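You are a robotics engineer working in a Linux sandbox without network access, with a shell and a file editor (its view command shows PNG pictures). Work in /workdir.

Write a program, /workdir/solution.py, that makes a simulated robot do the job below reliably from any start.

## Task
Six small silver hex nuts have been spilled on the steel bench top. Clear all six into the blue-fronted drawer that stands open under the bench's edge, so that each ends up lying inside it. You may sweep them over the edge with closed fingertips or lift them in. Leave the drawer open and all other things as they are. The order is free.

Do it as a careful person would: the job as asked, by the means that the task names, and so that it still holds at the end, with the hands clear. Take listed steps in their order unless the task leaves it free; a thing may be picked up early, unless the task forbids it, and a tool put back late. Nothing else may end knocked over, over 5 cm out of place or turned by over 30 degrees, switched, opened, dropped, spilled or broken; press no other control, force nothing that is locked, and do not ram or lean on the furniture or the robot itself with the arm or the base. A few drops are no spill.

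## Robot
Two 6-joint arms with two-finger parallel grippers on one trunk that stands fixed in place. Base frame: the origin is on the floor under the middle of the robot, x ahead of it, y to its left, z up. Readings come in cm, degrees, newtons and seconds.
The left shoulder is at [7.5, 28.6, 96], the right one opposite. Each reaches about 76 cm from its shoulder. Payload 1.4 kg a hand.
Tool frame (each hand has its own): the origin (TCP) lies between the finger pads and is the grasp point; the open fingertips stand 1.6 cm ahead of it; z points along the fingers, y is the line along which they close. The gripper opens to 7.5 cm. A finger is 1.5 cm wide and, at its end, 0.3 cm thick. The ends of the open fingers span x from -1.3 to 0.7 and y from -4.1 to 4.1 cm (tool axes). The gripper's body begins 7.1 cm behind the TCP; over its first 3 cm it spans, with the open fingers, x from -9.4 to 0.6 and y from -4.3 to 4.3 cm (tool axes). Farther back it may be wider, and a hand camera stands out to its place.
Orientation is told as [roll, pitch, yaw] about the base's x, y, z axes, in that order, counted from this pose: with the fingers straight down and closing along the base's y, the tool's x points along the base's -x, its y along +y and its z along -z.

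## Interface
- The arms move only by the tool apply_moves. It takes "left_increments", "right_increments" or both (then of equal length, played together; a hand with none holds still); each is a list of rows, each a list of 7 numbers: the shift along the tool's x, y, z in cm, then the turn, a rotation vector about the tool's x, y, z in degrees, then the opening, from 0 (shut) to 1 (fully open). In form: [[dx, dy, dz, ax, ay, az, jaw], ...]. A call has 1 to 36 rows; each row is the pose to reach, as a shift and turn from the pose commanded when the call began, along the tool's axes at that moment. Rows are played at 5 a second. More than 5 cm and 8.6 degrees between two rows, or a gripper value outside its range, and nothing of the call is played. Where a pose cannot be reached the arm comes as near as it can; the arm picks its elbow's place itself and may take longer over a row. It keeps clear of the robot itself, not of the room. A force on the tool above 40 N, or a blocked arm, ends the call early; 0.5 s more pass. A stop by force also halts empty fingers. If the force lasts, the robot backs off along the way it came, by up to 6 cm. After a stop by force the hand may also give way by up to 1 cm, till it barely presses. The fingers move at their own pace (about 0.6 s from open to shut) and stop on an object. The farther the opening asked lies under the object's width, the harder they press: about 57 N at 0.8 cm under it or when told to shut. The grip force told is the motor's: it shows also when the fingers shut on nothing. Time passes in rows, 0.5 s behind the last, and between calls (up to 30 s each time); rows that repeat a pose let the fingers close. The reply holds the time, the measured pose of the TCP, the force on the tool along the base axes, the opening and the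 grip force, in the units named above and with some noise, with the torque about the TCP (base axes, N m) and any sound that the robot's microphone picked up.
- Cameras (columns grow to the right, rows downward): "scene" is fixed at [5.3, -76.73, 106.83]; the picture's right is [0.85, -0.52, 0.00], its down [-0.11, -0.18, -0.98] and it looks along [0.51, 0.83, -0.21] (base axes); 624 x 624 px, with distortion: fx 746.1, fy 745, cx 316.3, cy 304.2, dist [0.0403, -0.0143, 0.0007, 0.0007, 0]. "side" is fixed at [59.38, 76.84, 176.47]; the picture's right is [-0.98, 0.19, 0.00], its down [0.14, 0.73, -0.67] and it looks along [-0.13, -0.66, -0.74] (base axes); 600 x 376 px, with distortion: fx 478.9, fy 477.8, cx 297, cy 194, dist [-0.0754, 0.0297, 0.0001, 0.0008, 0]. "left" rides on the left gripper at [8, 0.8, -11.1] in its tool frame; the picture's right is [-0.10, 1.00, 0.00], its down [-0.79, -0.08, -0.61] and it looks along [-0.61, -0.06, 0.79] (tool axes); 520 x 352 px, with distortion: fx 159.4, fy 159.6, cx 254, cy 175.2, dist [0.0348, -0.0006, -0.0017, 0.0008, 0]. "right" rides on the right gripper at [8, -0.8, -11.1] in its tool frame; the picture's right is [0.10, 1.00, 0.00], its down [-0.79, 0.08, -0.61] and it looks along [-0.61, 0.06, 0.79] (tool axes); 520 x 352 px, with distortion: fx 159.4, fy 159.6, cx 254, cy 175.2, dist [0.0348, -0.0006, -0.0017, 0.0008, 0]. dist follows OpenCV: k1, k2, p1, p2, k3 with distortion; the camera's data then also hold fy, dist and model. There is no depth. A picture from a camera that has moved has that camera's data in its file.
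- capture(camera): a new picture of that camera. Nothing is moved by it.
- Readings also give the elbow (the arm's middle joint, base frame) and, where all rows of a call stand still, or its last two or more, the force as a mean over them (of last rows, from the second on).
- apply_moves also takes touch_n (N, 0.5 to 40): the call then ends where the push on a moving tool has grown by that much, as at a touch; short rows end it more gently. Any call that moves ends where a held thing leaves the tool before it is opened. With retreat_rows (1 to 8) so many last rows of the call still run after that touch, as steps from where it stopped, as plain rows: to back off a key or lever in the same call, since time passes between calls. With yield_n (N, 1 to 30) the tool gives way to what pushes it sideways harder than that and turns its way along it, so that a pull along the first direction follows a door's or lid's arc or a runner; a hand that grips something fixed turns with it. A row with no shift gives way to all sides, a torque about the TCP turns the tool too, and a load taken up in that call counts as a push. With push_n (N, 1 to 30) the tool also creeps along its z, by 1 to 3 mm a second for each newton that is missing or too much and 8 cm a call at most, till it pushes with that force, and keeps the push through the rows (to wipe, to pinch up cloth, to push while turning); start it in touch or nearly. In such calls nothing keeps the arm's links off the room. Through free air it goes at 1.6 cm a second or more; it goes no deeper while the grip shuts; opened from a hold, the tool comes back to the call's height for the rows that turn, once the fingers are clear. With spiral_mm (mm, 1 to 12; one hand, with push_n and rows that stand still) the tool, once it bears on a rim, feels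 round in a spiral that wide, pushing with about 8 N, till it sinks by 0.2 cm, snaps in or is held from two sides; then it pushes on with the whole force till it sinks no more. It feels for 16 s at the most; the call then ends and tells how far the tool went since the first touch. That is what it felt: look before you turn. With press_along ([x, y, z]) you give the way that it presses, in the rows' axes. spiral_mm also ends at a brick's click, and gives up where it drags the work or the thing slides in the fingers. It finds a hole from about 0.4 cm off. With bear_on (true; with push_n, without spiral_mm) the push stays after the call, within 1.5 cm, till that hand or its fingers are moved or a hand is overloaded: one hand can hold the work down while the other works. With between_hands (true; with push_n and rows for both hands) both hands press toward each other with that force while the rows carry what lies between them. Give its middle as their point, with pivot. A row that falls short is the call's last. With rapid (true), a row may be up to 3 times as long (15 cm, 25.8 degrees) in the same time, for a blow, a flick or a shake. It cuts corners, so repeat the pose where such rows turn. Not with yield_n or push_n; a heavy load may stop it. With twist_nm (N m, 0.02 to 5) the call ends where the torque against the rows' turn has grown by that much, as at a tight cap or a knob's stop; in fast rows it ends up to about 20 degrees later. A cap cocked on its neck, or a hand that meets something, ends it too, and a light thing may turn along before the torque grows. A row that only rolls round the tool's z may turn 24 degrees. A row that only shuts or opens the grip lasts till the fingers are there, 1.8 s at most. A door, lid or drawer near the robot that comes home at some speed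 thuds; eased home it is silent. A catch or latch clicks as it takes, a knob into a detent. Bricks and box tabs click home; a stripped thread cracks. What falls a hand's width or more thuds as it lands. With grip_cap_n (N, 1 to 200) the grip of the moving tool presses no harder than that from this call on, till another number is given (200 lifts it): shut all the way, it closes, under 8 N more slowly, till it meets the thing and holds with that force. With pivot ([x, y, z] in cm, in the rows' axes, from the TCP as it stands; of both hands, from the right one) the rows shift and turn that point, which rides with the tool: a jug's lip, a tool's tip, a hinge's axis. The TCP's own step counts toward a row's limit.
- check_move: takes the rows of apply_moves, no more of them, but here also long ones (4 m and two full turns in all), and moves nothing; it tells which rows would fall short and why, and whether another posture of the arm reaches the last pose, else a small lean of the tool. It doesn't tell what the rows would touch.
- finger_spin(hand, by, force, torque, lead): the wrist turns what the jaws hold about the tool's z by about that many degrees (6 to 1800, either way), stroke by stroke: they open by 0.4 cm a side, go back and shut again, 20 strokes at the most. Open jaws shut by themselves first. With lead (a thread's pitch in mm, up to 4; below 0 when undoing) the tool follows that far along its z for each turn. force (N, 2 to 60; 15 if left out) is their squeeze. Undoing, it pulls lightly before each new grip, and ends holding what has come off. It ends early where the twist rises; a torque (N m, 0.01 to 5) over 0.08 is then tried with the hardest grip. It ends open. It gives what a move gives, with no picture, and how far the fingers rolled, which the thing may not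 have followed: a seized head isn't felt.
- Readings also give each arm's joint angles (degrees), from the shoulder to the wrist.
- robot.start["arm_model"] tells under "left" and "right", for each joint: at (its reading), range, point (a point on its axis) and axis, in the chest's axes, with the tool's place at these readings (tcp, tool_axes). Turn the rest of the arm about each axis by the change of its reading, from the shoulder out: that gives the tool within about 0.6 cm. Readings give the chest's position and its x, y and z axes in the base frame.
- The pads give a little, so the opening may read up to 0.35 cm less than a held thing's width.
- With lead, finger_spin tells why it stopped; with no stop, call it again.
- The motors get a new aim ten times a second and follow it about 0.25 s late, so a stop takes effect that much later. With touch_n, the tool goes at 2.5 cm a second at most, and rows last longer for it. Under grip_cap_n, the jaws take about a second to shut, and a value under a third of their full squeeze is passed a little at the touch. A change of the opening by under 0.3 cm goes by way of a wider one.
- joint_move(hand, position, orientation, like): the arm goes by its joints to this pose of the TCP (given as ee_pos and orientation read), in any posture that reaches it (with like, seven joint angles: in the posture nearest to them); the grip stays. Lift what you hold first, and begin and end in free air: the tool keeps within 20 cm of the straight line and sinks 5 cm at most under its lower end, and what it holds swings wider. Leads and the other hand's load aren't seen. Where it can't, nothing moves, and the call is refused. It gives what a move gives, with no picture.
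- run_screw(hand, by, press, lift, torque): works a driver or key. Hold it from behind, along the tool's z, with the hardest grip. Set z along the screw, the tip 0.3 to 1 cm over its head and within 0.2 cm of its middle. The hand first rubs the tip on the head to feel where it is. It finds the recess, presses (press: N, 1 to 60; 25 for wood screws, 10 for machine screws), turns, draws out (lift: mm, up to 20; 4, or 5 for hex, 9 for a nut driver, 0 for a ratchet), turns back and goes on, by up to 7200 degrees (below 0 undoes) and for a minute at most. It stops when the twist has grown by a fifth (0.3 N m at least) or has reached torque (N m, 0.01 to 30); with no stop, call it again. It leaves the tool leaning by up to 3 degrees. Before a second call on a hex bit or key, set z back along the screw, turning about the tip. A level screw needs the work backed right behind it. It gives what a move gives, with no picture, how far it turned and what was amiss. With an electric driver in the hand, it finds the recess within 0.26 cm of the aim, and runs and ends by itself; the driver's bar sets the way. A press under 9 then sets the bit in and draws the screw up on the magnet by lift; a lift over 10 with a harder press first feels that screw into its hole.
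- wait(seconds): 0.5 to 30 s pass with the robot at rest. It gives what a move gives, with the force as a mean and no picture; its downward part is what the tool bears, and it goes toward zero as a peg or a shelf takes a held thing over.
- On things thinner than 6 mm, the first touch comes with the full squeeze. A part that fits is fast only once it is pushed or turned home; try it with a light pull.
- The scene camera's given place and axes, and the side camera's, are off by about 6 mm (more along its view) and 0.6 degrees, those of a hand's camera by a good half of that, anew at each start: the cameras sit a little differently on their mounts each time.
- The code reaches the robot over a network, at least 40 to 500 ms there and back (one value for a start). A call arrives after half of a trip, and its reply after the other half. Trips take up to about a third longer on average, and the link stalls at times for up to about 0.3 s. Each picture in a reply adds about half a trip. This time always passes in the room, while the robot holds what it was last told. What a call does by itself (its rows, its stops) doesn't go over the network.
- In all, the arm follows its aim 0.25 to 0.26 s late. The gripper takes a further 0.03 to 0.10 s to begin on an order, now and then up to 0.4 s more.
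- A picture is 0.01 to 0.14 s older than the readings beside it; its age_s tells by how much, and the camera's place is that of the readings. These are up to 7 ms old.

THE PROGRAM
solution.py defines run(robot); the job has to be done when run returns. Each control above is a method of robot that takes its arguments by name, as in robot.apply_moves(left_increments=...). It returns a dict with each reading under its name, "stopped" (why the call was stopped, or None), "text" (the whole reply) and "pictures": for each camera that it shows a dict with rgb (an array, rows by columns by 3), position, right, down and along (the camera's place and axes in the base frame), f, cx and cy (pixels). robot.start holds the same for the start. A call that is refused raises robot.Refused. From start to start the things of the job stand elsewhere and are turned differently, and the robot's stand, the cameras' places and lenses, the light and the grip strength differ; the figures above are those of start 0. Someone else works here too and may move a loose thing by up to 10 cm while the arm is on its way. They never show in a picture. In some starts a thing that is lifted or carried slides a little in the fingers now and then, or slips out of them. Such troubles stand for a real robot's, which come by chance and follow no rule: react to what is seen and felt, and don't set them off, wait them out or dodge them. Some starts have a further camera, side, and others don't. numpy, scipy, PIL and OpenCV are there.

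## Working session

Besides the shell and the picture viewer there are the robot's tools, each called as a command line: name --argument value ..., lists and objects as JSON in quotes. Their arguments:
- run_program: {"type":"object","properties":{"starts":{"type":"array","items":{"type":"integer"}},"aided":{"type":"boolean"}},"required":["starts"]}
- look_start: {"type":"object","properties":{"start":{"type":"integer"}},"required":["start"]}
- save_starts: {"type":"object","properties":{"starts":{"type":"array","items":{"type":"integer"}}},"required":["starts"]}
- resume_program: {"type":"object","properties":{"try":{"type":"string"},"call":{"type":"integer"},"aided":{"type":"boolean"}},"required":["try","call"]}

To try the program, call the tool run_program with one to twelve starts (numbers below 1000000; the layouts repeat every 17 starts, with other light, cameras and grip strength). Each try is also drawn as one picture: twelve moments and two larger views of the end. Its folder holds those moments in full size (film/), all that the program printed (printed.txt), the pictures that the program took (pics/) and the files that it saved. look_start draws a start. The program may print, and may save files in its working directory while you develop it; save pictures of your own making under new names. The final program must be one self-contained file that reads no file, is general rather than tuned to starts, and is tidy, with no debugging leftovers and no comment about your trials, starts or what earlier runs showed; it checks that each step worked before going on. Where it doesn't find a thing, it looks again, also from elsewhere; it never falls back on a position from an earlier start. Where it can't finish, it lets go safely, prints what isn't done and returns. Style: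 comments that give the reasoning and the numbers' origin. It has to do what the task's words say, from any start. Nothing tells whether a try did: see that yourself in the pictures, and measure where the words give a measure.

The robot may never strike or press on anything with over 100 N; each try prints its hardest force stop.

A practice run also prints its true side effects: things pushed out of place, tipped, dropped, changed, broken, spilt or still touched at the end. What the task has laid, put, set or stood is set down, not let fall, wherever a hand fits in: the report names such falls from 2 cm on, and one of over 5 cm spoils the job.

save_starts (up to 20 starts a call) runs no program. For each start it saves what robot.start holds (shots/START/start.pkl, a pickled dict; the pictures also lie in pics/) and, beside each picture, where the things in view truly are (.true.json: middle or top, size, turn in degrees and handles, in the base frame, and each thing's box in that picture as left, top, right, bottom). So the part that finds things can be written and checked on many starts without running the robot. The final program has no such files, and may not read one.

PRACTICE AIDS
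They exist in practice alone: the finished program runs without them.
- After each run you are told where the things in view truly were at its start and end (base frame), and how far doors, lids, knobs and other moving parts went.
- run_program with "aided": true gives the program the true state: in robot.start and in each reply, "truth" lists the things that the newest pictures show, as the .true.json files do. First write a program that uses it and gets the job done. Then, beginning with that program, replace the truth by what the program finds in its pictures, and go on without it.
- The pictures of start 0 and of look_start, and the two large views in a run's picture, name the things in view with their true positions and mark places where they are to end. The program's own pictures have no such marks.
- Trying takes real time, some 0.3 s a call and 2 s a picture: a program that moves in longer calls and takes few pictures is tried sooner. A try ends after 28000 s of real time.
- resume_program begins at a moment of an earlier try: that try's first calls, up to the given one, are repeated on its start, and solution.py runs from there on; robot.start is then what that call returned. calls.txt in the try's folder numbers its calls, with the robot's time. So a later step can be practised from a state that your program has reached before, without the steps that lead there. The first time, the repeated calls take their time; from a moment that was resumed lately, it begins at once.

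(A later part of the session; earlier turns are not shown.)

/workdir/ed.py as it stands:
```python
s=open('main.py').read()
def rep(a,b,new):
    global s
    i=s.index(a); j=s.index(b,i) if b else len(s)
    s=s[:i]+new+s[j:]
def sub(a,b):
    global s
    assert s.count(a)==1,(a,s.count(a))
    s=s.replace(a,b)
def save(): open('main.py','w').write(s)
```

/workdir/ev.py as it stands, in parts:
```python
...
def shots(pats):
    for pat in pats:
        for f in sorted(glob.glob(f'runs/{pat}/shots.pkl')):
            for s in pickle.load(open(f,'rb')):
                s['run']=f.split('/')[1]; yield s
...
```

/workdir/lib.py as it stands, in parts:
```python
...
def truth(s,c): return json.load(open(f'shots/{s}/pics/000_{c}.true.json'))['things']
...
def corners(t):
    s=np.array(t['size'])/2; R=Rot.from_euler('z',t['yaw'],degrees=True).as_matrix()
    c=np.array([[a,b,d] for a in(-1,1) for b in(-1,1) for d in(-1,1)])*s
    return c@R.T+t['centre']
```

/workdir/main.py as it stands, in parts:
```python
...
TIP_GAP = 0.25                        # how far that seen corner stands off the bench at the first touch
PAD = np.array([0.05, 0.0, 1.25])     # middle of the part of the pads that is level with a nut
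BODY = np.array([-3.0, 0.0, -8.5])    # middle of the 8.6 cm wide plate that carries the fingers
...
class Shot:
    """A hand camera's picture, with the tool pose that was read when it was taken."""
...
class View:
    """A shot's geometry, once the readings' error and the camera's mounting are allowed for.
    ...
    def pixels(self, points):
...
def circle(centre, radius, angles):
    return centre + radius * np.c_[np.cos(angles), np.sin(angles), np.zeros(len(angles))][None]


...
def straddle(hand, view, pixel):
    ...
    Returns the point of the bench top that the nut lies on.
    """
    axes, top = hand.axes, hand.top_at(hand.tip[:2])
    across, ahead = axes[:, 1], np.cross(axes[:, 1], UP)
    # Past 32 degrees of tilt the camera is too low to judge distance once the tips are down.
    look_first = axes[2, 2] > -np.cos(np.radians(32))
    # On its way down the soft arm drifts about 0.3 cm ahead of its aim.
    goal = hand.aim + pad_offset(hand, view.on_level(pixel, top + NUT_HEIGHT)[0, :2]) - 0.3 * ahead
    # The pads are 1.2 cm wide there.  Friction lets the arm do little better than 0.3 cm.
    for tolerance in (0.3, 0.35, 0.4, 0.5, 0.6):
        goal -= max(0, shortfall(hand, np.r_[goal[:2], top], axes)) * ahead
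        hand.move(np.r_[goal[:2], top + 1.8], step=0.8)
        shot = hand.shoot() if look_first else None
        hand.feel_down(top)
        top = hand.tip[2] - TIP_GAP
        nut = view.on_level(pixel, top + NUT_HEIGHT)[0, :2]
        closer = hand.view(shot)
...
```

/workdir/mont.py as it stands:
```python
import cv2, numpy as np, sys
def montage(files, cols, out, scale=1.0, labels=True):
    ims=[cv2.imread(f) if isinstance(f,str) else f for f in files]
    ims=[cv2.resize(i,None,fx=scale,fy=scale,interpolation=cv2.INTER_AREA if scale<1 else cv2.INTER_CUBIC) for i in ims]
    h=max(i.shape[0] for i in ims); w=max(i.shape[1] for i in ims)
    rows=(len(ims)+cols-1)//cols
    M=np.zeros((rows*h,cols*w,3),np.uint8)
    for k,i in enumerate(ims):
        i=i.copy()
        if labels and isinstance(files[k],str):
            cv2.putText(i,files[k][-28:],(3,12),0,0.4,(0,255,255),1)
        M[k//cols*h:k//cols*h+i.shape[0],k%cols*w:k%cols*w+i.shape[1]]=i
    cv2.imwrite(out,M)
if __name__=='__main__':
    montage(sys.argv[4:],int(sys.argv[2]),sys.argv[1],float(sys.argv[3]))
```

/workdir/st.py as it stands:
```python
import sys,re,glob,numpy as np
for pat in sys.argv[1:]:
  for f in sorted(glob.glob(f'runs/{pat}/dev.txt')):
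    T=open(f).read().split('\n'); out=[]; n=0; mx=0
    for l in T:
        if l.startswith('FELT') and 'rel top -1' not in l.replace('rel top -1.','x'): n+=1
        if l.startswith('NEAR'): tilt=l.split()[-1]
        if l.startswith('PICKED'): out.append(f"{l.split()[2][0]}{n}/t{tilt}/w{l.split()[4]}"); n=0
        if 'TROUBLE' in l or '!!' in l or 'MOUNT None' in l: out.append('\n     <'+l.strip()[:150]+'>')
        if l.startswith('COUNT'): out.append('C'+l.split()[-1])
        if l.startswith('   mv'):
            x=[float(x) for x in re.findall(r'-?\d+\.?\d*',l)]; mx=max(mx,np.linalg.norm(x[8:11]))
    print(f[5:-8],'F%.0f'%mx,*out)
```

```bash
cd /workdir && cp main.py solution.py; cat > c3.py <<'E'
import glob,sys
R=[]
for f in sorted(glob.glob(f'runs/{sys.argv[1]}/dev.txt')):
    for l in open(f):
        if l.startswith('EXP '):
            p=l.split(); R.append((int(p[4]),float(p[6]),float(p[9]),float(p[11]),float(p[12]),f[14:-8]+p[2][0],p[15]))
for t in sorted({r[0] for r in R}):
    print('tilt',t); print('  '.join(f"{r[1]:+.2f}({r[2]:+.1f}){r[5]}:{'OK' if r[4]>1 else 'LOST'}{r[3]:.2f}{r[6]}" for r in sorted(R) if r[0]==t))
E
python3 c3.py '017*'
```

```text
tilt 16
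-0.72(-0.0)12r:LOST0.00[]  -0.50(+0.1)12r:OK1.52[2]  -0.49(+0.1)2r:LOST0.00[]  -0.44(+0.2)7r:OK1.60[2]  -0.39(-0.0)7r:OK1.74[2]  -0.39(+0.1)2l:OK1.52[1]  -0.39(+0.1)12r:OK1.52[2]  -0.37(+0.0)12l:OK1.70[2]  -0.36(+0.1)2r:OK1.52[2]  -0.29(+0.0)12l:OK1.52[2]  -0.27(+0.1)12r:OK1.74[2]  -0.22(+0.1)15r:OK1.53[2]  -0.21(-0.0)15r:OK1.73[2]  -0.19(+0.1)2l:OK1.72[2]  -0.17(-0.0)12r:OK1.52[3]  -0.17(+0.1)2r:OK1.52[2]  -0.16(+0.2)7r:OK1.53[2]  -0.15(+0.1)7r:OK1.51[2]  -0.13(+0.0)2l:OK1.52[2]  -0.12(+0.1)7l:OK1.54[4]  -0.12(+0.1)7r:OK1.51[3]  -0.11(+0.0)7r:OK1.75[2]  -0.11(+0.1)12l:OK1.74[2]  -0.10(+0.0)12r:OK1.74[2]  -0.10(+0.1)7l:OK1.51[2]  -0.09(+0.0)2l:OK1.72[2]  -0.08(+0.1)12l:OK1.52[2]  -0.04(+0.2)2r:OK1.52[2]  -0.03(+0.0)2r:OK1.52[2]  -0.03(+0.1)2l:OK1.52[2]  +0.01(+0.1)12l:OK1.74[2]  +0.08(+0.1)2r:OK1.72[2]  +0.18(+0.0)7l:OK1.75[2]  +0.23(+0.1)15r:OK1.53[2]  +0.24(+0.1)15r:OK1.73[2]  +0.29(+0.0)2l:OK1.52[2]  +0.35(+0.1)7l:OK1.75[2]  +0.39(+0.1)15r:OK1.53[2]  +0.46(+0.0)15l:OK1.50[1]  +0.55(+0.1)12r:OK1.52[2]  +0.60(+0.0)15r:OK1.73[2]  +0.62(+0.1)12r:OK1.74[2]  +0.66(+0.0)2l:OK1.72[2]  +0.75(+0.1)2r:OK1.72[2]  +0.81(+0.1)2r:OK1.52[2]  +0.86(-0.0)12l:OK1.74[2]  +0.87(+0.0)2l:OK1.52[3]  +0.87(+0.1)2l:OK1.72[2]  +0.88(+0.0)12r:OK1.74[2]  +0.89(+0.1)7r:OK1.75[2]  +0.89(+0.1)12l:OK1.52[2]  +0.97(+0.0)7l:OK1.51[2]  +1.01(+0.2)7r:OK1.51[2]  +1.05(+0.1)15l:LOST0.00[]  +1.09(-0.0)15r:LOST0.00[]  +1.10(+0.1)15r:OK1.53[2]  +1.15(+0.1)12l:OK1.52[2]  +1.16(+0.1)2r:LOST0.00[]  +1.26(+0.1)7r:OK1.51[2]  +1.32(-0.0)7l:LOST0.00[]  +1.35(+0.1)2l:LOST0.00[]  +1.40(+0.0)7r:LOST0.00[]  +1.42(+0.1)12r:OK1.52[2]  +1.53(+0.2)2r:LOST0.00[]  +1.55(+0.1)15r:LOST0.00[]  +1.58(+0.0)7l:LOST0.00[]  +1.89(+0.1)15r:OK1.70[1]  +1.95(+0.1)12l:LOST0.00[]
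tilt 40
-1.93(-0.0)12r:LOST0.00[]  -1.85(+0.1)12r:LOST0.00[]  -1.66(+0.0)12r:LOST0.00[]  -1.32(+0.1)12r:LOST0.00[]  -1.16(+0.2)12l:LOST0.00[]  -1.14(+0.1)12l:LOST0.00[]  -1.12(+0.1)2r:LOST0.00[]  -1.11(+0.1)7r:LOST0.00[]  -1.06(+0.2)12l:LOST0.00[]  -1.03(+0.1)2r:LOST0.00[]  -1.03(+0.2)12l:LOST0.00[]  -0.95(+0.3)2r:LOST0.00[]  -0.91(+0.0)7r:LOST0.00[]  -0.90(+0.1)7l:LOST0.00[]  -0.88(+0.1)12r:LOST0.00[]  -0.85(+0.1)7r:LOST0.00[]  -0.73(+0.1)2r:LOST0.00[]  -0.63(+0.2)7r:LOST0.00[]  -0.54(+0.1)12r:OK1.52[1]  -0.50(+0.2)2l:LOST0.00[]  -0.39(+0.1)2l:OK1.52[1]  -0.38(+0.1)7l:LOST1.71[]  -0.37(+0.1)12r:OK1.74[2]  -0.31(+0.0)2l:OK1.72[2]  -0.25(+0.1)2r:OK1.52[3]  -0.24(+0.1)2l:OK1.72[2]  -0.22(+0.1)7l:OK1.74[2]  -0.14(+0.0)15r:OK1.73[2]  -0.08(+0.1)15r:OK1.50[2]  -0.03(+0.2)12l:OK1.52[3]  +0.20(+0.0)12l:OK1.52[2]  +0.25(+0.1)7r:OK1.53[2]  +0.27(+0.1)7r:OK1.53[2]  +0.36(+0.1)2r:OK1.72[2]  +0.37(+0.0)12r:OK1.74[1]  +0.46(+0.1)2l:OK1.72[2]  +0.47(+0.1)12l:OK1.74[2]  +0.50(+0.0)7l:OK1.74[2]  +0.53(-0.0)7r:OK1.74[2]  +0.55(-0.0)7l:OK1.53[2]  +0.57(-0.0)2r:OK1.72[2]  +0.77(+0.1)2l:OK1.52[2]  +0.78(+0.1)7l:OK1.64[5]  +0.84(+0.1)15r:OK1.50[1]  +0.90(+0.1)15r:OK1.50[3]  +0.91(+0.1)12l:OK1.48[5]  +0.92(-0.0)7r:LOST0.00[]  +1.03(+0.0)2r:OK1.48[3]  +1.06(+0.1)7l:OK1.50[2]  +1.12(+0.2)2l:OK1.52[3]  +1.20(+0.0)7l:OK1.50[2]  +1.21(+0.3)15r:OK1.50[2]  +1.25(+0.1)15r:LOST0.00[]  +1.26(+0.0)2l:LOST0.00[]  +1.53(+0.1)15r:OK1.50[2]  +3.43(+0.0)15r:LOST0.00[]
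```

```bash
cd /workdir && cat > e.py <<'E'
from ed import *
sub('''PAD = np.array([0.05, 0.0, 1.25])     # middle of the part of the pads that is level with a nut''',
    '''PAD = np.array([-0.3, 0.0, 1.25])     # middle of the pads (x from -1.3 to 0.7), level with a nut's middle''')
sub('''    # The pads are 1.2 cm wide there.  Friction lets the arm do little better than 0.3 cm.''',
    '''    # The 1.5 cm wide pads spit out a nut that is 0.7 cm off; friction allows little better than 0.3.''')
save()
E
python3 e.py && cat main.py dev.py > solution.py
```

```text
(no output)
```

run_program --starts '[126,127,128,129,130,131,132,133,134,135,136,140]'

```text
start 126: the program ran to its end; ended at 418 s after 321 calls; force stops 0; side effects: none; picture: runs/018_start126/film.png
truly, at the start (base frame, cm): nut middle [48.4, 0.1, 82.4], turned 171.0 degrees; nut middle [48.3, -13.4, 82.4], turned 17.0 degrees; nut middle [56.5, -3.8, 82.4], turned 174.0 degrees; nut middle [41.6, -11.0, 82.4], turned -74.0 degrees; nut middle [50.7, -9.3, 82.4], turned 39.0 degrees; nut middle [49.7, 7.7, 82.4], turned -120.0 degrees; tape measure middle [33.0, -19.0, 69.7], turned -70.0 degrees; left bench drawer middle [35.6, -5.0, 70.0], slid to 16.0 (shut 0.0, open 38.0); flat screwdriver middle [39.0, 7.0, 67.9], turned -93.0 degrees; locating pin middle [65.4, -2.5, 82.6], turned -176.0 degrees; locating pin middle [71.0, 9.1, 86.8], turned -90.0 degrees; locating pin middle [71.0, 5.4, 86.8], turned -90.0 degrees; locating pin middle [71.0, 1.6, 86.8], turned -90.0 degrees; pin block middle [71.0, 3.5, 83.7], turned -90.0 degrees
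truly, at the end (base frame, cm): nut middle [30.4, 7.4, 66.8], turned 116.0 degrees; nut middle [30.4, -4.8, 66.8], turned 90.0 degrees; nut middle [30.3, -1.9, 66.8], turned -125.0 degrees; nut middle [30.4, -11.2, 66.8], turned -13.0 degrees; nut middle [30.3, -8.2, 66.8], turned 84.0 degrees; nut middle [30.4, 4.0, 66.8], turned 177.0 degrees; tape measure middle [32.9, -19.0, 69.7], turned -70.0 degrees; left bench drawer middle [35.5, -5.0, 70.0], slid to 16.03 (shut 0.0, open 38.0); flat screwdriver middle [39.0, 7.0, 67.9], turned -93.0 degrees
truly, parts that move: left bench drawer slides from 0 (shut) to 380 (open) mm: 160 at the start, 160 to 160.4 on the way, 160.3 at the end
Done: 6 nuts were set down in the drawer, and 6 are seen in it.

start 127: the program ran to its end; ended at 514 s after 331 calls; force stops 0; side effects: none; picture: runs/018_start127/film.png
truly, at the start (base frame, cm): nut middle [39.6, 7.0, 82.4], turned 18.0 degrees; left bench drawer top [45.0, 5.0, 66.4], turned -90.0 degrees; nut middle [60.7, -12.0, 82.4], turned 100.0 degrees; nut middle [57.2, 6.0, 82.4], turned -5.0 degrees; nut middle [52.3, 13.5, 82.4], turned -179.0 degrees; nut middle [42.4, 24.7, 82.4], turned 99.0 degrees; nut middle [53.4, 1.1, 82.4], turned 58.0 degrees; tape measure middle [33.0, -9.0, 69.7], turned -70.0 degrees; left bench drawer middle [35.6, 5.0, 70.0], slid to 16.0 (shut 0.0, open 38.0); flat screwdriver middle [39.0, 17.0, 67.9], turned -93.0 degrees; socket middle [44.0, -7.0, 67.8], turned -90.0 degrees; pliers middle [47.2, 16.8, 67.2], turned -85.0 degrees; locating pin middle [65.4, 7.5, 82.6], turned -176.0 degrees; locating pin middle [71.0, 15.4, 86.8], turned -90.0 degrees; locating pin middle [71.0, 19.1, 86.8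], turned -90.0 degrees; locating pin middle [71.0, 11.6, 86.8], turned -90.0 degrees
truly, at the end (base frame, cm): nut middle [30.5, 16.9, 66.8], turned -29.0 degrees; left bench drawer top [45.0, 5.0, 66.4], turned -90.0 degrees; nut middle [30.6, -2.3, 66.8], turned -179.0 degrees; nut middle [30.5, 7.3, 66.8], turned -70.0 degrees; nut middle [30.6, 10.5, 66.8], turned 108.0 degrees; nut middle [30.4, 13.6, 66.8], turned 33.0 degrees; nut middle [30.7, 4.7, 66.8], turned 24.0 degrees; flat screwdriver middle [39.0, 17.0, 67.9], turned -93.0 degrees; tape measure middle [33.0, -9.0, 69.7], turned -70.0 degrees; pliers middle [47.2, 16.8, 67.2], turned -85.0 degrees; left bench drawer middle [35.5, 5.0, 70.0], slid to 16.02 (shut 0.0, open 38.0); socket middle [44.0, -7.0, 67.8], turned -90.0 degrees
truly, parts that move: left bench drawer slides from 0 (shut) to 380 (open) mm: 160 at the start, 159.9 to 160.2 on the way, 160.2 at the end
Done: 6 nuts were set down in the drawer, and 6 are seen in it.

start 128: the program ran to its end; ended at 440 s after 334 calls; force stops 0; side effects: none; picture: runs/018_start128/film.png
truly, at the start (base frame, cm): nut middle [43.5, 0.2, 82.4], turned -82.0 degrees; nut middle [57.5, -18.4, 82.4], turned 123.0 degrees; nut middle [50.6, -0.8, 82.4], turned -126.0 degrees; nut middle [57.2, -8.3, 82.4], turned -113.0 degrees; nut middle [49.8, 21.4, 82.4], turned 19.0 degrees; nut middle [49.1, 6.8, 82.4], turned -118.0 degrees; left bench drawer middle [35.6, 0.0, 70.0], slid to 16.0 (shut 0.0, open 38.0); flat screwdriver middle [39.0, 12.0, 67.9], turned -93.0 degrees; tape measure middle [33.0, -14.0, 69.7], turned -70.0 degrees; locating pin middle [65.4, 2.5, 82.6], turned -176.0 degrees; locating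 pin middle [71.0, 14.1, 86.8], turned -90.0 degrees; locating pin middle [71.0, 10.4, 86.8], turned -90.0 degrees; locating pin middle [71.0, 6.6, 86.8], turned -90.0 degrees; pin block middle [71.0, 8.5, 83.7], turned -90.0 degrees
truly, at the end (base frame, cm): nut middle [30.4, 12.1, 66.8], turned -137.0 degrees; nut middle [30.7, -4.2, 66.8], turned -148.0 degrees; nut middle [30.7, 2.5, 66.8], turned 180.0 degrees; nut middle [30.5, -6.6, 66.8], turned -31.0 degrees; nut middle [30.5, 5.9, 66.8], turned -61.0 degrees; nut middle [30.3, 9.0, 66.8], turned 180.0 degrees; tape measure middle [32.9, -14.0, 69.7], turned -70.0 degrees; flat screwdriver middle [39.0, 12.0, 67.9], turned -93.0 degrees
truly, parts that move: left bench drawer slides from 0 (shut) to 380 (open) mm: 160 at the start, 160 to 160.3 on the way, 160.3 at the end
Done: 6 nuts were set down in the drawer, and 6 are seen in it.

start 129: the program ran to its end; ended at 488 s after 325 calls; force stops 0; side effects: none; picture: runs/018_start129/film.png
truly, at the start (base frame, cm): nut middle [44.8, 5.3, 82.4], turned -158.0 degrees; nut middle [53.6, 0.3, 82.4], turned -18.0 degrees; nut middle [49.6, 10.0, 82.4], turned -60.0 degrees; nut middle [49.1, 15.7, 82.4], turned -156.0 degrees; nut middle [39.4, 19.1, 82.4], turned 121.0 degrees; nut middle [53.6, 19.6, 82.4], turned 19.0 degrees; tape measure middle [33.0, -9.0, 69.7], turned -70.0 degrees; left bench drawer middle [35.6, 5.0, 70.0], slid to 16.0 (shut 0.0, open 38.0); flat screwdriver middle [39.0, 17.0, 67.9], turned -93.0 degrees; locating pin middle [65.4, 7.5, 82.6], turned -176.0 degrees; locating pin middle [71.0, 19.1, 86.8], turned -90.0 degrees; locating pin middle [71.0, 15.4, 86.8], turned -90.0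 degrees; locating pin middle [71.0, 11.6, 86.8], turned -90.0 degrees; pin block middle [71.0, 13.5, 83.7], turned -90.0 degrees; 50 mm flat hem roller middle [71.0, 37.3, 84.5], turned -90.0 degrees
truly, at the end (base frame, cm): nut middle [30.2, 13.4, 66.8], turned 149.0 degrees; nut middle [30.0, 4.2, 66.8], turned -87.0 degrees; nut middle [30.0, 7.0, 66.8], turned -128.0 degrees; nut middle [30.2, 10.0, 66.8], turned 132.0 degrees; nut middle [30.2, 17.1, 66.8], turned 45.0 degrees; nut middle [30.3, 0.3, 66.8], turned -60.0 degrees; flat screwdriver middle [39.0, 17.0, 67.9], turned -93.0 degrees; tape measure middle [33.0, -9.0, 69.7], turned -70.0 degrees; left bench drawer middle [35.5, 5.0, 70.0], slid to 16.02 (shut 0.0, open 38.0)
truly, parts that move: left bench drawer slides from 0 (shut) to 380 (open) mm: 160 at the start, 159.9 to 160.2 on the way, 160.2 at the end
Done: 6 nuts were set down in the drawer, and 6 are seen in it.

start 130: the program ran to its end; ended at 416 s after 306 calls; force stops 0; side effects: none; picture: runs/018_start130/film.png
truly, at the start (base frame, cm): nut middle [37.7, -4.4, 82.4], turned -28.0 degrees; left bench drawer top [45.0, 0.0, 66.4], turned -90.0 degrees; nut middle [59.0, -8.5, 82.4], turned -16.0 degrees; nut middle [41.9, -9.3, 82.4], turned -49.0 degrees; nut middle [58.0, 9.4, 82.4], turned 34.0 degrees; nut middle [57.1, 3.9, 82.4], turned 120.0 degrees; nut middle [49.1, 14.2, 82.4], turned -137.0 degrees; tape measure middle [33.0, -14.0, 69.7], turned -70.0 degrees; left bench drawer middle [35.6, 0.0, 70.0], slid to 16.0 (shut 0.0, open 38.0); flat screwdriver middle [39.0, 12.0, 67.9], turned -93.0 degrees; socket middle [44.0, -12.0, 67.8], turned -90.0 degrees; pliers middle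 [47.2, 11.8, 67.2], turned -85.0 degrees; torch middle [54.0, -13.0, 68.6], turned -80.0 degrees; locating pin middle [65.4, 2.5, 82.6], turned -176.0 degrees; locating pin middle [71.0, 14.1, 86.8], turned -90.0 degrees; locating pin middle [71.0, 10.4, 86.8], turned -90.0 degrees
truly, at the end (base frame, cm): nut middle [30.5, -7.0, 66.8], turned 30.0 degrees; left bench drawer top [45.0, 0.0, 66.4], turned -90.0 degrees; nut middle [30.7, -1.9, 66.8], turned 62.0 degrees; nut middle [30.6, -3.7, 66.8], turned 13.0 degrees; nut middle [30.5, 5.9, 66.8], turned -29.0 degrees; nut middle [30.6, 9.0, 66.8], turned 57.0 degrees; nut middle [30.4, 11.9, 66.8], turned 151.0 degrees; tape measure middle [33.0, -14.0, 69.7], turned -70.0 degrees; flat screwdriver middle [39.0, 12.0, 67.9], turned -93.0 degrees; socket middle [44.0, -12.0, 67.8], turned -90.0 degrees; pliers middle [47.2, 11.8, 67.2], turned -85.0 degrees
truly, parts that move: left bench drawer slides from 0 (shut) to 380 (open) mm: 160 at the start, 160 to 160.2 on the way, 160.2 at the end
left hand: no nut lies where one was seen
Done: 6 nuts were set down in the drawer, and 6 are seen in it.

start 131: the program ran to its end; ended at 366 s after 281 calls; force stops 0; side effects: none; picture: runs/018_start131/film.png
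truly, at the start (base frame, cm): nut middle [48.2, -4.1, 82.4], turned 133.0 degrees; nut middle [59.4, -7.7, 82.4], turned 88.0 degrees; nut middle [42.8, -6.2, 82.4], turned -153.0 degrees; nut middle [50.0, -14.5, 82.4], turned -23.0 degrees; nut middle [52.7, 9.6, 82.4], turned -27.0 degrees; nut middle [38.8, 7.2, 82.4], turned 103.0 degrees; tape measure middle [33.0, -14.0, 69.7], turned -70.0 degrees; left bench drawer middle [35.6, 0.0, 70.0], slid to 16.0 (shut 0.0, open 38.0); flat screwdriver middle [39.0, 12.0, 67.9], turned -93.0 degrees; locating pin middle [65.4, 2.5, 82.6], turned -176.0 degrees; locating pin middle [71.0, 14.1, 86.8], turned -90.0 degrees; locating pin middle [71.0, 10.4, 86.8], turned -90.0 degrees; locating pin middle [71.0, 6.6, 86.8], turned -90.0 degrees; pin block middle [71.0, 8.5, 83.7], turned -90.0 degrees; engine block middle [73.0, -21.0, 89.0], turned -86.0 degrees
truly, at the end (base frame, cm): nut middle [30.6, -3.4, 66.8], turned -166.0 degrees; nut middle [30.5, 2.8, 66.8], turned 148.0 degrees; nut middle [30.4, -7.1, 66.8], turned -91.0 degrees; nut middle [30.8, -0.5, 66.8], turned 40.0 degrees; nut middle [30.3, 8.6, 66.8], turned -91.0 degrees; nut middle [30.5, 11.9, 66.8], turned 46.0 degrees; tape measure middle [32.9, -14.0, 69.7], turned -70.0 degrees; flat screwdriver middle [39.0, 12.0, 67.9], turned -93.0 degrees
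truly, parts that move: left bench drawer slides from 0 (shut) to 380 (open) mm: 160 at the start, 159.9 to 160.5 on the way, 160.5 at the end
Done: 6 nuts were set down in the drawer, and 6 are seen in it.

start 132: the program ran to its end; ended at 573 s after 456 calls; force stops 0; side effects: none; picture: runs/018_start132/film.png
truly, at the start (base frame, cm): nut middle [41.3, -15.4, 82.4], turned -69.0 degrees; left bench drawer top [45.0, 0.0, 66.4], turned -90.0 degrees; nut middle [54.4, -5.2, 82.4], turned -38.0 degrees; nut middle [47.9, 2.2, 82.4], turned 71.0 degrees; nut middle [57.5, 13.7, 82.4], turned 115.0 degrees; nut middle [42.7, 21.2, 82.4], turned 67.0 degrees; nut middle [42.6, 16.7, 82.4], turned 117.0 degrees; flat screwdriver middle [39.0, 12.0, 67.9], turned -93.0 degrees; left bench drawer middle [35.6, 0.0, 70.0], slid to 16.0 (shut 0.0, open 38.0); pliers middle [47.2, 11.8, 67.2], turned -85.0 degrees; locating pin middle [65.4, 2.5, 82.6], turned -176.0 degrees; tape measure middle [33.0, -14.0, 69.7], turned -70.0 degrees; locating pin middle [71.0, 14.1, 86.8], turned -90.0 degrees; locating pin middle [71.0, 10.4, 86.8], turned -90.0 degrees; socket middle [44.0, -12.0, 67.8], turned -90.0 degrees; locating pin middle [71.0, 6.6, 86.8], turned -90.0 degrees
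truly, at the end (base frame, cm): nut middle [30.5, -6.8, 66.8], turned -3.0 degrees; left bench drawer top [45.0, 0.0, 66.4], turned -90.0 degrees; nut middle [30.6, -4.2, 66.8], turned 27.0 degrees; nut middle [30.5, 5.5, 66.8], turned 29.0 degrees; nut middle [30.7, 2.9, 66.8], turned 32.0 degrees; nut middle [30.4, 9.0, 66.8], turned -16.0 degrees; nut middle [30.4, 12.0, 66.8], turned 29.0 degrees; tape measure middle [32.9, -14.0, 69.7], turned -70.0 degrees; flat screwdriver middle [39.0, 12.0, 67.9], turned -93.0 degrees; socket middle [44.0, -12.0, 67.8], turned -90.0 degrees; pliers middle [47.2, 11.8, 67.2], turned -85.0 degrees
truly, parts that move: left bench drawer slides from 0 (shut) to 380 (open) mm: 160 at the start, 159.9 to 160.4 on the way, 160.4 at the end; cradle lock lever turns from 0 (shut) to 80 (open) degrees: 0 at the start, 0 to 0 on the way, 0 at the end
left hand: the fingers did not shut on a nut
left hand: the fingers could not be set round the nut
Done: 6 nuts were set down in the drawer, and 6 are seen in it.

start 133: the program ran to its end; ended at 383 s after 282 calls; force stops 0; side effects: none; picture: runs/018_start133/film.png
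truly, at the start (base frame, cm): nut middle [46.5, -20.8, 82.4], turned -11.0 degrees; nut middle [47.6, -14.6, 82.4], turned -123.0 degrees; nut middle [47.9, -0.2, 82.4], turned -29.0 degrees; nut middle [48.5, -9.2, 82.4], turned -119.0 degrees; nut middle [59.4, 17.0, 82.4], turned 163.0 degrees; nut middle [48.4, 8.2, 82.4], turned 175.0 degrees; left bench drawer middle [40.6, 0.0, 70.0], slid to 16.0 (shut 0.0, open 38.0); flat screwdriver middle [44.0, 12.0, 67.9], turned -93.0 degrees; tape measure middle [38.0, -14.0, 69.7], turned -70.0 degrees; pliers middle [52.2, 11.8, 67.2], turned -85.0 degrees; socket middle [49.0, -12.0, 67.8], turned -90.0 degrees
truly, at the end (base frame, cm): nut middle [35.5, -6.9, 66.8], turned 66.0 degrees; nut middle [35.6, -3.2, 66.8], turned -53.0 degrees; nut middle [35.3, 11.8, 66.8], turned -89.0 degrees; nut middle [35.7, -0.5, 66.8], turned -54.0 degrees; nut middle [35.4, 5.5, 66.8], turned 91.0 degrees; nut middle [35.5, 8.4, 66.8], turned 111.0 degrees; tape measure middle [38.0, -14.0, 69.7], turned -70.0 degrees; flat screwdriver middle [44.0, 12.0, 67.9], turned -93.0 degrees
truly, parts that move: left bench drawer slides from 0 (shut) to 380 (open) mm: 160 at the start, 160 to 160.1 on the way, 160.1 at the end
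Done: 6 nuts were set down in the drawer, and 6 are seen in it.

start 134: the program ran to its end; ended at 525 s after 358 calls; force stops 0; side effects: none; picture: runs/018_start134/film.png
truly, at the start (base frame, cm): nut middle [49.6, -4.2, 82.4], turned -179.0 degrees; nut middle [54.8, -7.5, 82.4], turned -112.0 degrees; nut middle [38.9, -4.7, 82.4], turned 126.0 degrees; nut middle [49.2, -12.2, 82.4], turned -20.0 degrees; nut middle [39.7, 10.4, 82.4], turned 31.0 degrees; nut middle [55.7, 14.3, 82.4], turned -151.0 degrees; tape measure middle [33.0, -14.0, 69.7], turned -70.0 degrees; left bench drawer middle [35.6, 0.0, 70.0], slid to 16.0 (shut 0.0, open 38.0); flat screwdriver middle [39.0, 12.0, 67.9], turned -93.0 degrees; locating pin middle [65.4, 2.5, 82.6], turned -176.0 degrees; locating pin middle [71.0, 10.4, 86.8], turned -90.0 degrees; locating pin middle [71.0, 14.1, 86.8], turned -90.0 degrees; locating pin middle [71.0, 6.6, 86.8], turned -90.0 degrees; pin block middle [71.0, 8.5, 83.7], turned -90.0 degrees; engine block middle [73.0, -21.0, 89.0], turned -86.0 degrees
truly, at the end (base frame, cm): nut middle [30.4, -0.6, 66.8], turned -119.0 degrees; nut middle [30.6, 2.5, 66.8], turned -35.0 degrees; nut middle [30.5, -7.2, 66.8], turned 178.0 degrees; nut middle [30.4, -3.4, 66.8], turned 47.0 degrees; nut middle [30.5, 12.4, 66.8], turned -39.0 degrees; nut middle [30.5, 9.6, 66.8], turned 152.0 degrees; tape measure middle [32.9, -14.0, 69.7], turned -70.0 degrees; flat screwdriver middle [38.9, 12.0, 67.9], turned -93.0 degrees
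truly, parts that move: left bench drawer slides from 0 (shut) to 380 (open) mm: 160 at the start, 159.9 to 160.6 on the way, 160.6 at the end
left hand: the fingers did not shut on a nut
Done: 6 nuts were set down in the drawer, and 6 are seen in it.

start 135: the program ran to its end; ended at 449 s after 320 calls; force stops 0; side effects: none; picture: runs/018_start135/film.png
truly, at the start (base frame, cm): nut middle [53.4, 6.5, 82.4], turned -26.0 degrees; left bench drawer top [45.0, 5.0, 66.4], turned -90.0 degrees; nut middle [62.7, -12.4, 82.4], turned 154.0 degrees; nut middle [47.2, 15.2, 82.4], turned -156.0 degrees; nut middle [55.7, -8.0, 82.4], turned 76.0 degrees; nut middle [38.1, 12.4, 82.4], turned 37.0 degrees; nut middle [55.1, 24.2, 82.4], turned 73.0 degrees; tape measure middle [33.0, -9.0, 69.7], turned -70.0 degrees; left bench drawer middle [35.6, 5.0, 70.0], slid to 16.0 (shut 0.0, open 38.0); flat screwdriver middle [39.0, 17.0, 67.9], turned -93.0 degrees; socket middle [44.0, -7.0, 67.8], turned -90.0 degrees; pliers middle [47.3, 16.8, 67.2], turned -85.0 degrees; locating pin middle [65.4, 7.5, 82.6], turned -176.0 degrees; locating pin middle [71.0, 15.4, 86.8], turned -90.0 degrees; locating pin middle [71.0, 11.6, 86.8], turned -90.0 degrees; locating pin middle [71.0, 19.1, 86.8], turned -90.0 degrees
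truly, at the end (base frame, cm): nut middle [30.3, 10.4, 66.8], turned -89.0 degrees; left bench drawer top [45.0, 5.0, 66.4], turned -90.0 degrees; nut middle [30.4, 0.7, 66.8], turned -126.0 degrees; nut middle [30.4, 13.6, 66.8], turned 138.0 degrees; nut middle [30.5, -2.0, 66.8], turned 149.0 degrees; nut middle [30.2, 16.9, 66.8], turned -30.0 degrees; nut middle [30.5, 7.0, 66.8], turned -13.0 degrees; flat screwdriver middle [39.0, 17.0, 67.9], turned -93.0 degrees; tape measure middle [33.0, -9.0, 69.7], turned -70.0 degrees; pliers middle [47.2, 16.8, 67.2], turned -85.0 degrees; left bench drawer middle [35.6, 5.0, 70.0], slid to 16.0 (shut 0.0, open 38.0); socket middle [44.0, -7.0, 67.8], turned -90.0 degrees
truly, parts that move: left bench drawer slides from 0 (shut) to 380 (open) mm: 160 at the start, 160 to 160.1 on the way, 160 at the end
Done: 6 nuts were set down in the drawer, and 6 are seen in it.

start 136: the program ran to its end; ended at 428 s after 336 calls; force stops 0; side effects: none; picture: runs/018_start136/film.png
truly, at the start (base frame, cm): nut middle [64.1, -14.6, 82.4], turned 67.0 degrees; left bench drawer top [50.0, -5.0, 66.4], turned -90.0 degrees; nut middle [63.3, -26.8, 82.4], turned 128.0 degrees; nut middle [53.4, -16.4, 82.4], turned 39.0 degrees; nut middle [56.7, -9.6, 82.4], turned -60.0 degrees; nut middle [47.2, 5.3, 82.4], turned 145.0 degrees; nut middle [51.7, 9.6, 82.4], turned 152.0 degrees; tape measure middle [38.0, -19.0, 69.7], turned -70.0 degrees; left bench drawer middle [40.6, -5.0, 70.0], slid to 16.0 (shut 0.0, open 38.0); flat screwdriver middle [44.0, 7.0, 67.9], turned -93.0 degrees; socket middle [49.0, -17.0, 67.8], turned -90.0 degrees; pliers middle [52.2, 6.8, 67.2], turned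 -85.0 degrees
truly, at the end (base frame, cm): nut middle [35.7, -2.2, 66.8], turned 148.0 degrees; left bench drawer top [50.0, -5.0, 66.4], turned -90.0 degrees; nut middle [35.7, -5.6, 66.8], turned -151.0 degrees; nut middle [35.7, -11.6, 66.8], turned 109.0 degrees; nut middle [35.5, -8.5, 66.8], turned 9.0 degrees; nut middle [35.7, 7.3, 66.8], turned 89.0 degrees; nut middle [35.5, 4.1, 66.8], turned 92.0 degrees; tape measure middle [38.0, -19.0, 69.7], turned -70.0 degrees; socket middle [49.0, -17.0, 67.8], turned -90.0 degrees; left bench drawer middle [40.5, -5.0, 70.0], slid to 16.0 (shut 0.0, open 38.0); flat screwdriver middle [44.0, 7.0, 67.9], turned -93.0 degrees
truly, parts that move: left bench drawer slides from 0 (shut) to 380 (open) mm: 160 at the start, 159.9 to 160.1 on the way, 160 at the end
Done: 6 nuts were set down in the drawer, and 6 are seen in it.

start 140: the program ran to its end; ended at 421 s after 332 calls; force stops 0; side effects: none; picture: runs/018_start140/film.png
truly, at the start (base frame, cm): nut middle [56.8, -0.2, 82.4], turned 157.0 degrees; nut middle [61.0, -19.6, 82.4], turned -71.0 degrees; nut middle [37.9, 3.7, 82.4], turned -63.0 degrees; nut middle [54.0, -7.7, 82.4], turned 28.0 degrees; nut middle [47.7, 16.5, 82.4], turned 12.0 degrees; nut middle [50.3, 10.7, 82.4], turned 152.0 degrees; flat screwdriver middle [39.0, 12.0, 67.9], turned -93.0 degrees; left bench drawer middle [35.6, 0.0, 70.0], slid to 16.0 (shut 0.0, open 38.0); tape measure middle [33.0, -14.0, 69.7], turned -70.0 degrees; locating pin middle [65.4, 2.5, 82.6], turned -176.0 degrees; locating pin middle [71.0, 14.1, 86.8], turned -90.0 degrees; locating pin middle [71.0, 10.4, 86.8], turned -90.0 degrees; locating pin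 middle [71.0, 6.6, 86.8], turned -90.0 degrees; pin block middle [71.0, 8.5, 83.7], turned -90.0 degrees
truly, at the end (base frame, cm): nut middle [30.5, 3.1, 66.8], turned 92.0 degrees; nut middle [30.5, -4.2, 66.8], turned 28.0 degrees; nut middle [30.5, 12.2, 66.8], turned -90.0 degrees; nut middle [30.4, -7.3, 66.8], turned 89.0 degrees; nut middle [30.4, 8.8, 66.8], turned -61.0 degrees; nut middle [30.4, 5.9, 66.8], turned 90.0 degrees; tape measure middle [32.9, -14.0, 69.7], turned -70.0 degrees; flat screwdriver middle [39.0, 12.0, 67.9], turned -93.0 degrees
truly, parts that move: left bench drawer slides from 0 (shut) to 380 (open) mm: 160 at the start, 159.9 to 160.3 on the way, 160.2 at the end
Done: 6 nuts were set down in the drawer, and 6 are seen in it.
```

```bash
cd /workdir; python3 st.py '018*'
```

```text
018_start126 F12 l2/t22/w1.74 l2/t16/w1.74 C2 r1/t16/w1.72 r2/t16/w1.62 r1/t16/w1.52 r2/t32/w1.74 C6
018_start127 F12 l2/t16/w1.56 l2/t16/w1.63 l1/t18/w1.71 l2/t34/w1.71 l2/t16/w1.63 C5 r2/t40/w1.75 C6
018_start128 F12 l2/t16/w1.67 l2/t16/w1.75 l1/t16/w1.75 l2/t26/w1.75 C4 r2/t28/w1.52 r2/t26/w1.54 C6
018_start129 F13 l2/t16/w1.71 l1/t16/w1.51 l1/t16/w1.71 l2/t16/w1.73 l2/t32/w1.54 l2/t16/w1.75 C6 C6
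018_start130 F13 l1/t16/w1.52 l2/t32/w1.75 l1/t32/w1.52 
     <pick TROUBLE 147 no nut lies where one was seen> C3 r2/t16/w1.52 r1/t16/w1.71 r1/t47/w1.75 C6
018_start131 F15 l1/t16/w1.69 l1/t20/w1.54 C2 r1/t16/w1.52 r1/t16/w1.69 r1/t16/w1.65 r2/t40/w1.52 C6
018_start132 F12 l1/t16/w1.58 l1/t16/w1.68 l1/t18/w1.53 
     <pick TROUBLE 148 the fingers did not shut on a nut> C3 r2/t16/w1.75 r1/t28/w1.51 C5 C5 C5 C5 C5 
     <pick TROUBLE 388 the fingers could not be set round the nut> l7/t46/w1.51 C6 C6
018_start133 F11 l1/t22/w1.51 l1/t16/w1.72 l1/t29/w1.51 C3 r2/t16/w1.72 r1/t16/w1.72 r1/t16/w1.72 C6
018_start134 F12 
     <pick TROUBLE 39 the fingers did not shut on a nut> l4/t16/w1.65 l2/t24/w1.51 C2 r2/t16/w1.74 r1/t16/w1.71 r2/t20/w1.74 r1/t26/w1.65 C6
018_start135 F13 l2/t15/w1.5 l2/t16/w1.68 l2/t26/w1.5 l2/t18/w1.7 C4 r1/t28/w1.52 r1/t45/w1.74 C6
018_start136 F12 l2/t16/w1.51 l2/t22/w1.51 C2 r1/t16/w1.73 r2/t28/w1.73 r2/t36/w1.51 r2/t40/w1.51 C6
018_start140 F13 l2/t16/w1.53 l2/t16/w1.73 l1/t16/w1.53 l2/t36/w1.53 C4 r2/t24/w1.53 r2/t38/w1.53 C6
```

```bash
cd /workdir && awk '/^DONE 12/,0' runs/018_start132/dev.txt | grep -v '^   mv\|^MOUNT\|^GAP\|right' | cut -c1-150; echo; sed -n 1,60p runs/018_start134/dev.txt | grep -v '^   mv' | cut -c1-150; grep -E 'mv (3[2-9]) ' runs/018_start134/dev.txt;  grep -E 'mv (14[2-8]) ' runs/018_start132/dev.txt
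cat > c1.py <<'E'
from ev import *
ims=[]
for a in sys.argv[1:]:
  run,ns=a.split(':'); ns=[int(n) for n in ns.split(',')]
  for s in shots([run]):
    if s['n'] in ns:
        im=np.asarray(s['pic']['rgb'])[:,:,::-1]; im=cv2.resize(im[60:230,155:365],None,fx=2,fy=2,interpolation=cv2.INTER_CUBIC)
        sh=M.Shot(s['pic'],s['tcp'],s['axes'],s['width']); v=M.View(sh,s['error'],s['mount'])
        for f in s['finds']:
            for n in f['nuts']:
                u=(v.pixels(np.r_[n,f['top']+.8])-[155,60]+.5)*2; cv2.circle(im,(int(u[0]),int(u[1])),2,(0,0,255),-1)
        im=im[::-1,::-1].copy(); cv2.putText(im,f"{run[9:]}:{s['n']}",(2,14),0,.5,(0,255,255),1); ims.append(im)
montage(ims,4,'v/a.png')
E
```

```text
DONE 128 left
SURVEY 133 left [[58.3, 13.7], [55.1, -5.1]]
NEAR 135 left top 82.02 1 [58.13 13.2 ] off [ 1.4  -0.61] tilt 27
FELT 145 left [57.68 13.41 82.47] rel top 0.57 []
pick TROUBLE 148 the fingers did not shut on a nut
SURVEY 153 left [[55.1, -5.1]]
COUNT 155 left 3
BENCH left [34.78 22.88 -0.52 81.94] [-0.06  1.91  3.75]
SURVEY 263 left []
COUNT 265 left 5
BENCH left [34.81 22.9  -0.51 81.9 ] [-0.09  1.95  3.74]
SURVEY 291 left []
COUNT 293 left 5
BENCH left [34.83 22.93 -0.52 81.9 ] [-0.07  1.95  3.74]
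SURVEY 319 left [[66.6, 18.9]]
NEAR 321 left top 82.00 1 [66.23 18.4 ] off [ 4.39 -0.44] tilt 44
FELT 331 left [64.8  18.36 82.8 ] rel top 0.90 []
NEAR 331 left top 82.55 1 [65.79 18.12] off [ 0.68 -0.25] tilt 46
FELT 344 left [64.68 18.21 82.79] rel top 0.90 []
NEAR 344 left top 82.54 1 [65.71 18.02] off [ 0.73 -0.19] tilt 46
FELT 358 left [64.78 18.08 82.79] rel top 0.89 []
NEAR 358 left top 82.54 1 [65.84 17.82] off [ 0.75 -0.26] tilt 46
FELT 372 left [64.78 17.72 82.81] rel top 0.91 []
NEAR 372 left top 82.56 1 [65.68 18.02] off [0.59 0.3 ] tilt 46
FELT 386 left [64.82 17.98 82.79] rel top 0.89 []
NEAR 386 left top 82.54 1 [65.94 18.12] off [0.81 0.13] tilt 46
pick TROUBLE 388 the fingers could not be set round the nut
SURVEY 393 left [[66.6, 18.9]]
NEAR 395 left top 82.00 1 [67.23 18.1 ] off [ 5.24 -0.71] tilt 45
FELT 405 left [64.89 18.15 82.79] rel top 0.89 []
NEAR 405 left top 82.54 1 [65.81 17.95] off [ 0.61 -0.2 ] tilt 46
FELT 419 left [65.04 17.98 82.82] rel top 0.92 []
NEAR 419 left top 82.57 1 [65.68 17.96] off [ 0.35 -0.01] tilt 46
PICKED 421 left w 1.51 tip [64.29 18.28 83.28] []
FELT 439 left [30.58  1.8  67.24] rel top -14.65 []
DONE 441 left
COUNT 444 left 6

MOUNT [ 0.23  0.14 -0.42]
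BENCH left [34.78 22.93  0.23 82.18] [ 0.05 -0.73  1.08]
SURVEY 12 left [[39.9, 10.7], [55.7, 14.6], [49.6, -3.5], [39.1, -4.0], [54.8, -6.7]]
NEAR 14 left top 82.18 1 [39.78 10.4 ] off [ 1.25 -0.65] tilt 15
FELT 24 left [38.86 10.66 82.03] rel top -0.14 []
FELT 36 left [39.43 10.32 82.03] rel top -0.14 []
pick TROUBLE 39 the fingers did not shut on a nut
SURVEY 44 left [[38.9, 3.9], [55.7, 14.6], [49.7, -3.5], [39.2, -4.0], [54.8, -6.7]]
NEAR 46 left top 82.18 1 [38.68  3.3 ] off [ 1.21 -0.99] tilt 15
FELT 56 left [37.73  3.67 82.13] rel top -0.04 []
NEAR 57 left top 81.88 1 [38.87  3.01] off [0.63 0.18] tilt 16
   mv 32 l 44.9 aim [39.28 10.53 81.87] lag [ 0.09 -0.13  0.45] F [-0.3, -1.0, 1.4] w 4.21
   mv 33 l 46.3 aim [39.28 10.53 81.47] lag [ 0.15 -0.15  0.57] F [-0.4, -0.6, 2.5] w 4.21
   mv 34 l 47.6 aim [39.28 10.53 81.07] lag [ 0.14 -0.17  0.95] F [-1.3, 0.5, 4.0] w 4.21
   mv 35 l 49.0 aim [39.28 10.53 80.67] lag [ 0.15 -0.16  1.33] F [1.1, -1.3, 7.5] w 4.21
   mv 36 l 50.2 aim [39.28 10.53 81.23] lag [ 0.14 -0.21  0.8 ] F [-0.6, 0.0, 4.4] w 4.21
   mv 38 l 52.7 aim [39.28 10.53 81.23] lag [ 0.27 -0.19  0.8 ] F [0.3, -0.2, 3.8] w 0.0
   mv 39 l 55.3 aim [39.28 10.53 81.23] lag [ 0.07 -0.6   0.9 ] F [-0.7, -0.8, 0.5] w 3.19
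   mv 142 l 182.3 aim [57.32 13.39 81.29] lag [0.36 0.03 1.19] F [0.2, 0.2, 3.7] w 4.2
   mv 143 l 183.5 aim [57.32 13.39 80.89] lag [0.38 0.03 1.57] F [3.3, -0.4, 5.7] w 4.2
   mv 144 l 184.6 aim [57.32 13.39 80.49] lag [0.37 0.05 1.96] F [4.4, -1.1, 7.2] w 4.18
   mv 145 l 185.6 aim [57.32 13.39 81.05] lag [0.35 0.02 1.43] F [2.9, -0.2, 4.5] w 4.2
   mv 147 l 187.5 aim [57.32 13.39 81.05] lag [0.7  0.56 1.39] F [3.8, 0.8, 4.0] w 0.0
   mv 148 l 189.3 aim [57.32 13.39 81.05] lag [ 0.36 -0.36  1.45] F [-0.4, -0.4, 4.3] w 3.2
```

```bash
cd /workdir && python3 c1.py 018_start132:135,146,151,153,261,263,289,291,317,319,321,323; python3 - <<'E'
from lib import *
seen={}
for s in (1,18,35,13,30):
  for c in ('scene','side','left','right'):
    try: T=truth(s,c)
    except Exception: continue
    for t in T:
        if 'centre' in t and 'size' in t and t['centre'][2]>81 and t['centre'][0]<90 and abs(t['centre'][1])<55: seen[(t['name'],tuple(np.round(t['centre'])))]=t
for t in sorted(seen.values(),key=lambda t:t['centre'][1]):
    c=corners(t); print(t['name'],c.min(0).round(1),c.max(0).round(1))
E
```

```text
engine block [ 66.  -31.2  82. ] [ 80.  -10.8  96. ]
nut [ 40.2 -16.6  82. ] [ 42.4 -14.2  82.8]
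nut [ 59.1 -10.8  82. ] [61.5 -8.4 82.8]
nut [53.2 -6.4 82. ] [55.6 -4.  82.8]
nut [48.9 -4.3 82. ] [51.1 -1.9 82.8]
nut [38.6 -0.9 82. ] [40.2  1.1 82.8]
nut [46.8  1.  82. ] [49.   3.4 82.8]
locating pin [64.8  1.9 78.6] [66.   3.1 86.6]
nut [44.7  2.  82. ] [46.9  4.4 82.8]
locating pin [70.4  6.  82.8] [71.6  7.2 90.8]
nut [47.   6.4 82. ] [49.4  8.8 82.8]
pin block [69.  1. 82.] [73.  16.  85.4]
locating pin [70.4  9.8 82.8] [71.6 11.  90.8]
nut [52.6 10.6 82. ] [55.  13.  82.8]
nut [56.4 12.5 82. ] [58.6 14.9 82.8]
locating pin [70.4 13.5 82.8] [71.6 14.7 90.8]
nut [41.5 15.5 82. ] [43.7 17.9 82.8]
nut [41.6 20.  82. ] [43.8 22.4 82.8]
50 mm flat hem roller [68.6 29.8 83.2] [73.4 34.8 85.8]
roller rack [66.8 21.  82. ] [75.2 51.  86.6]
```

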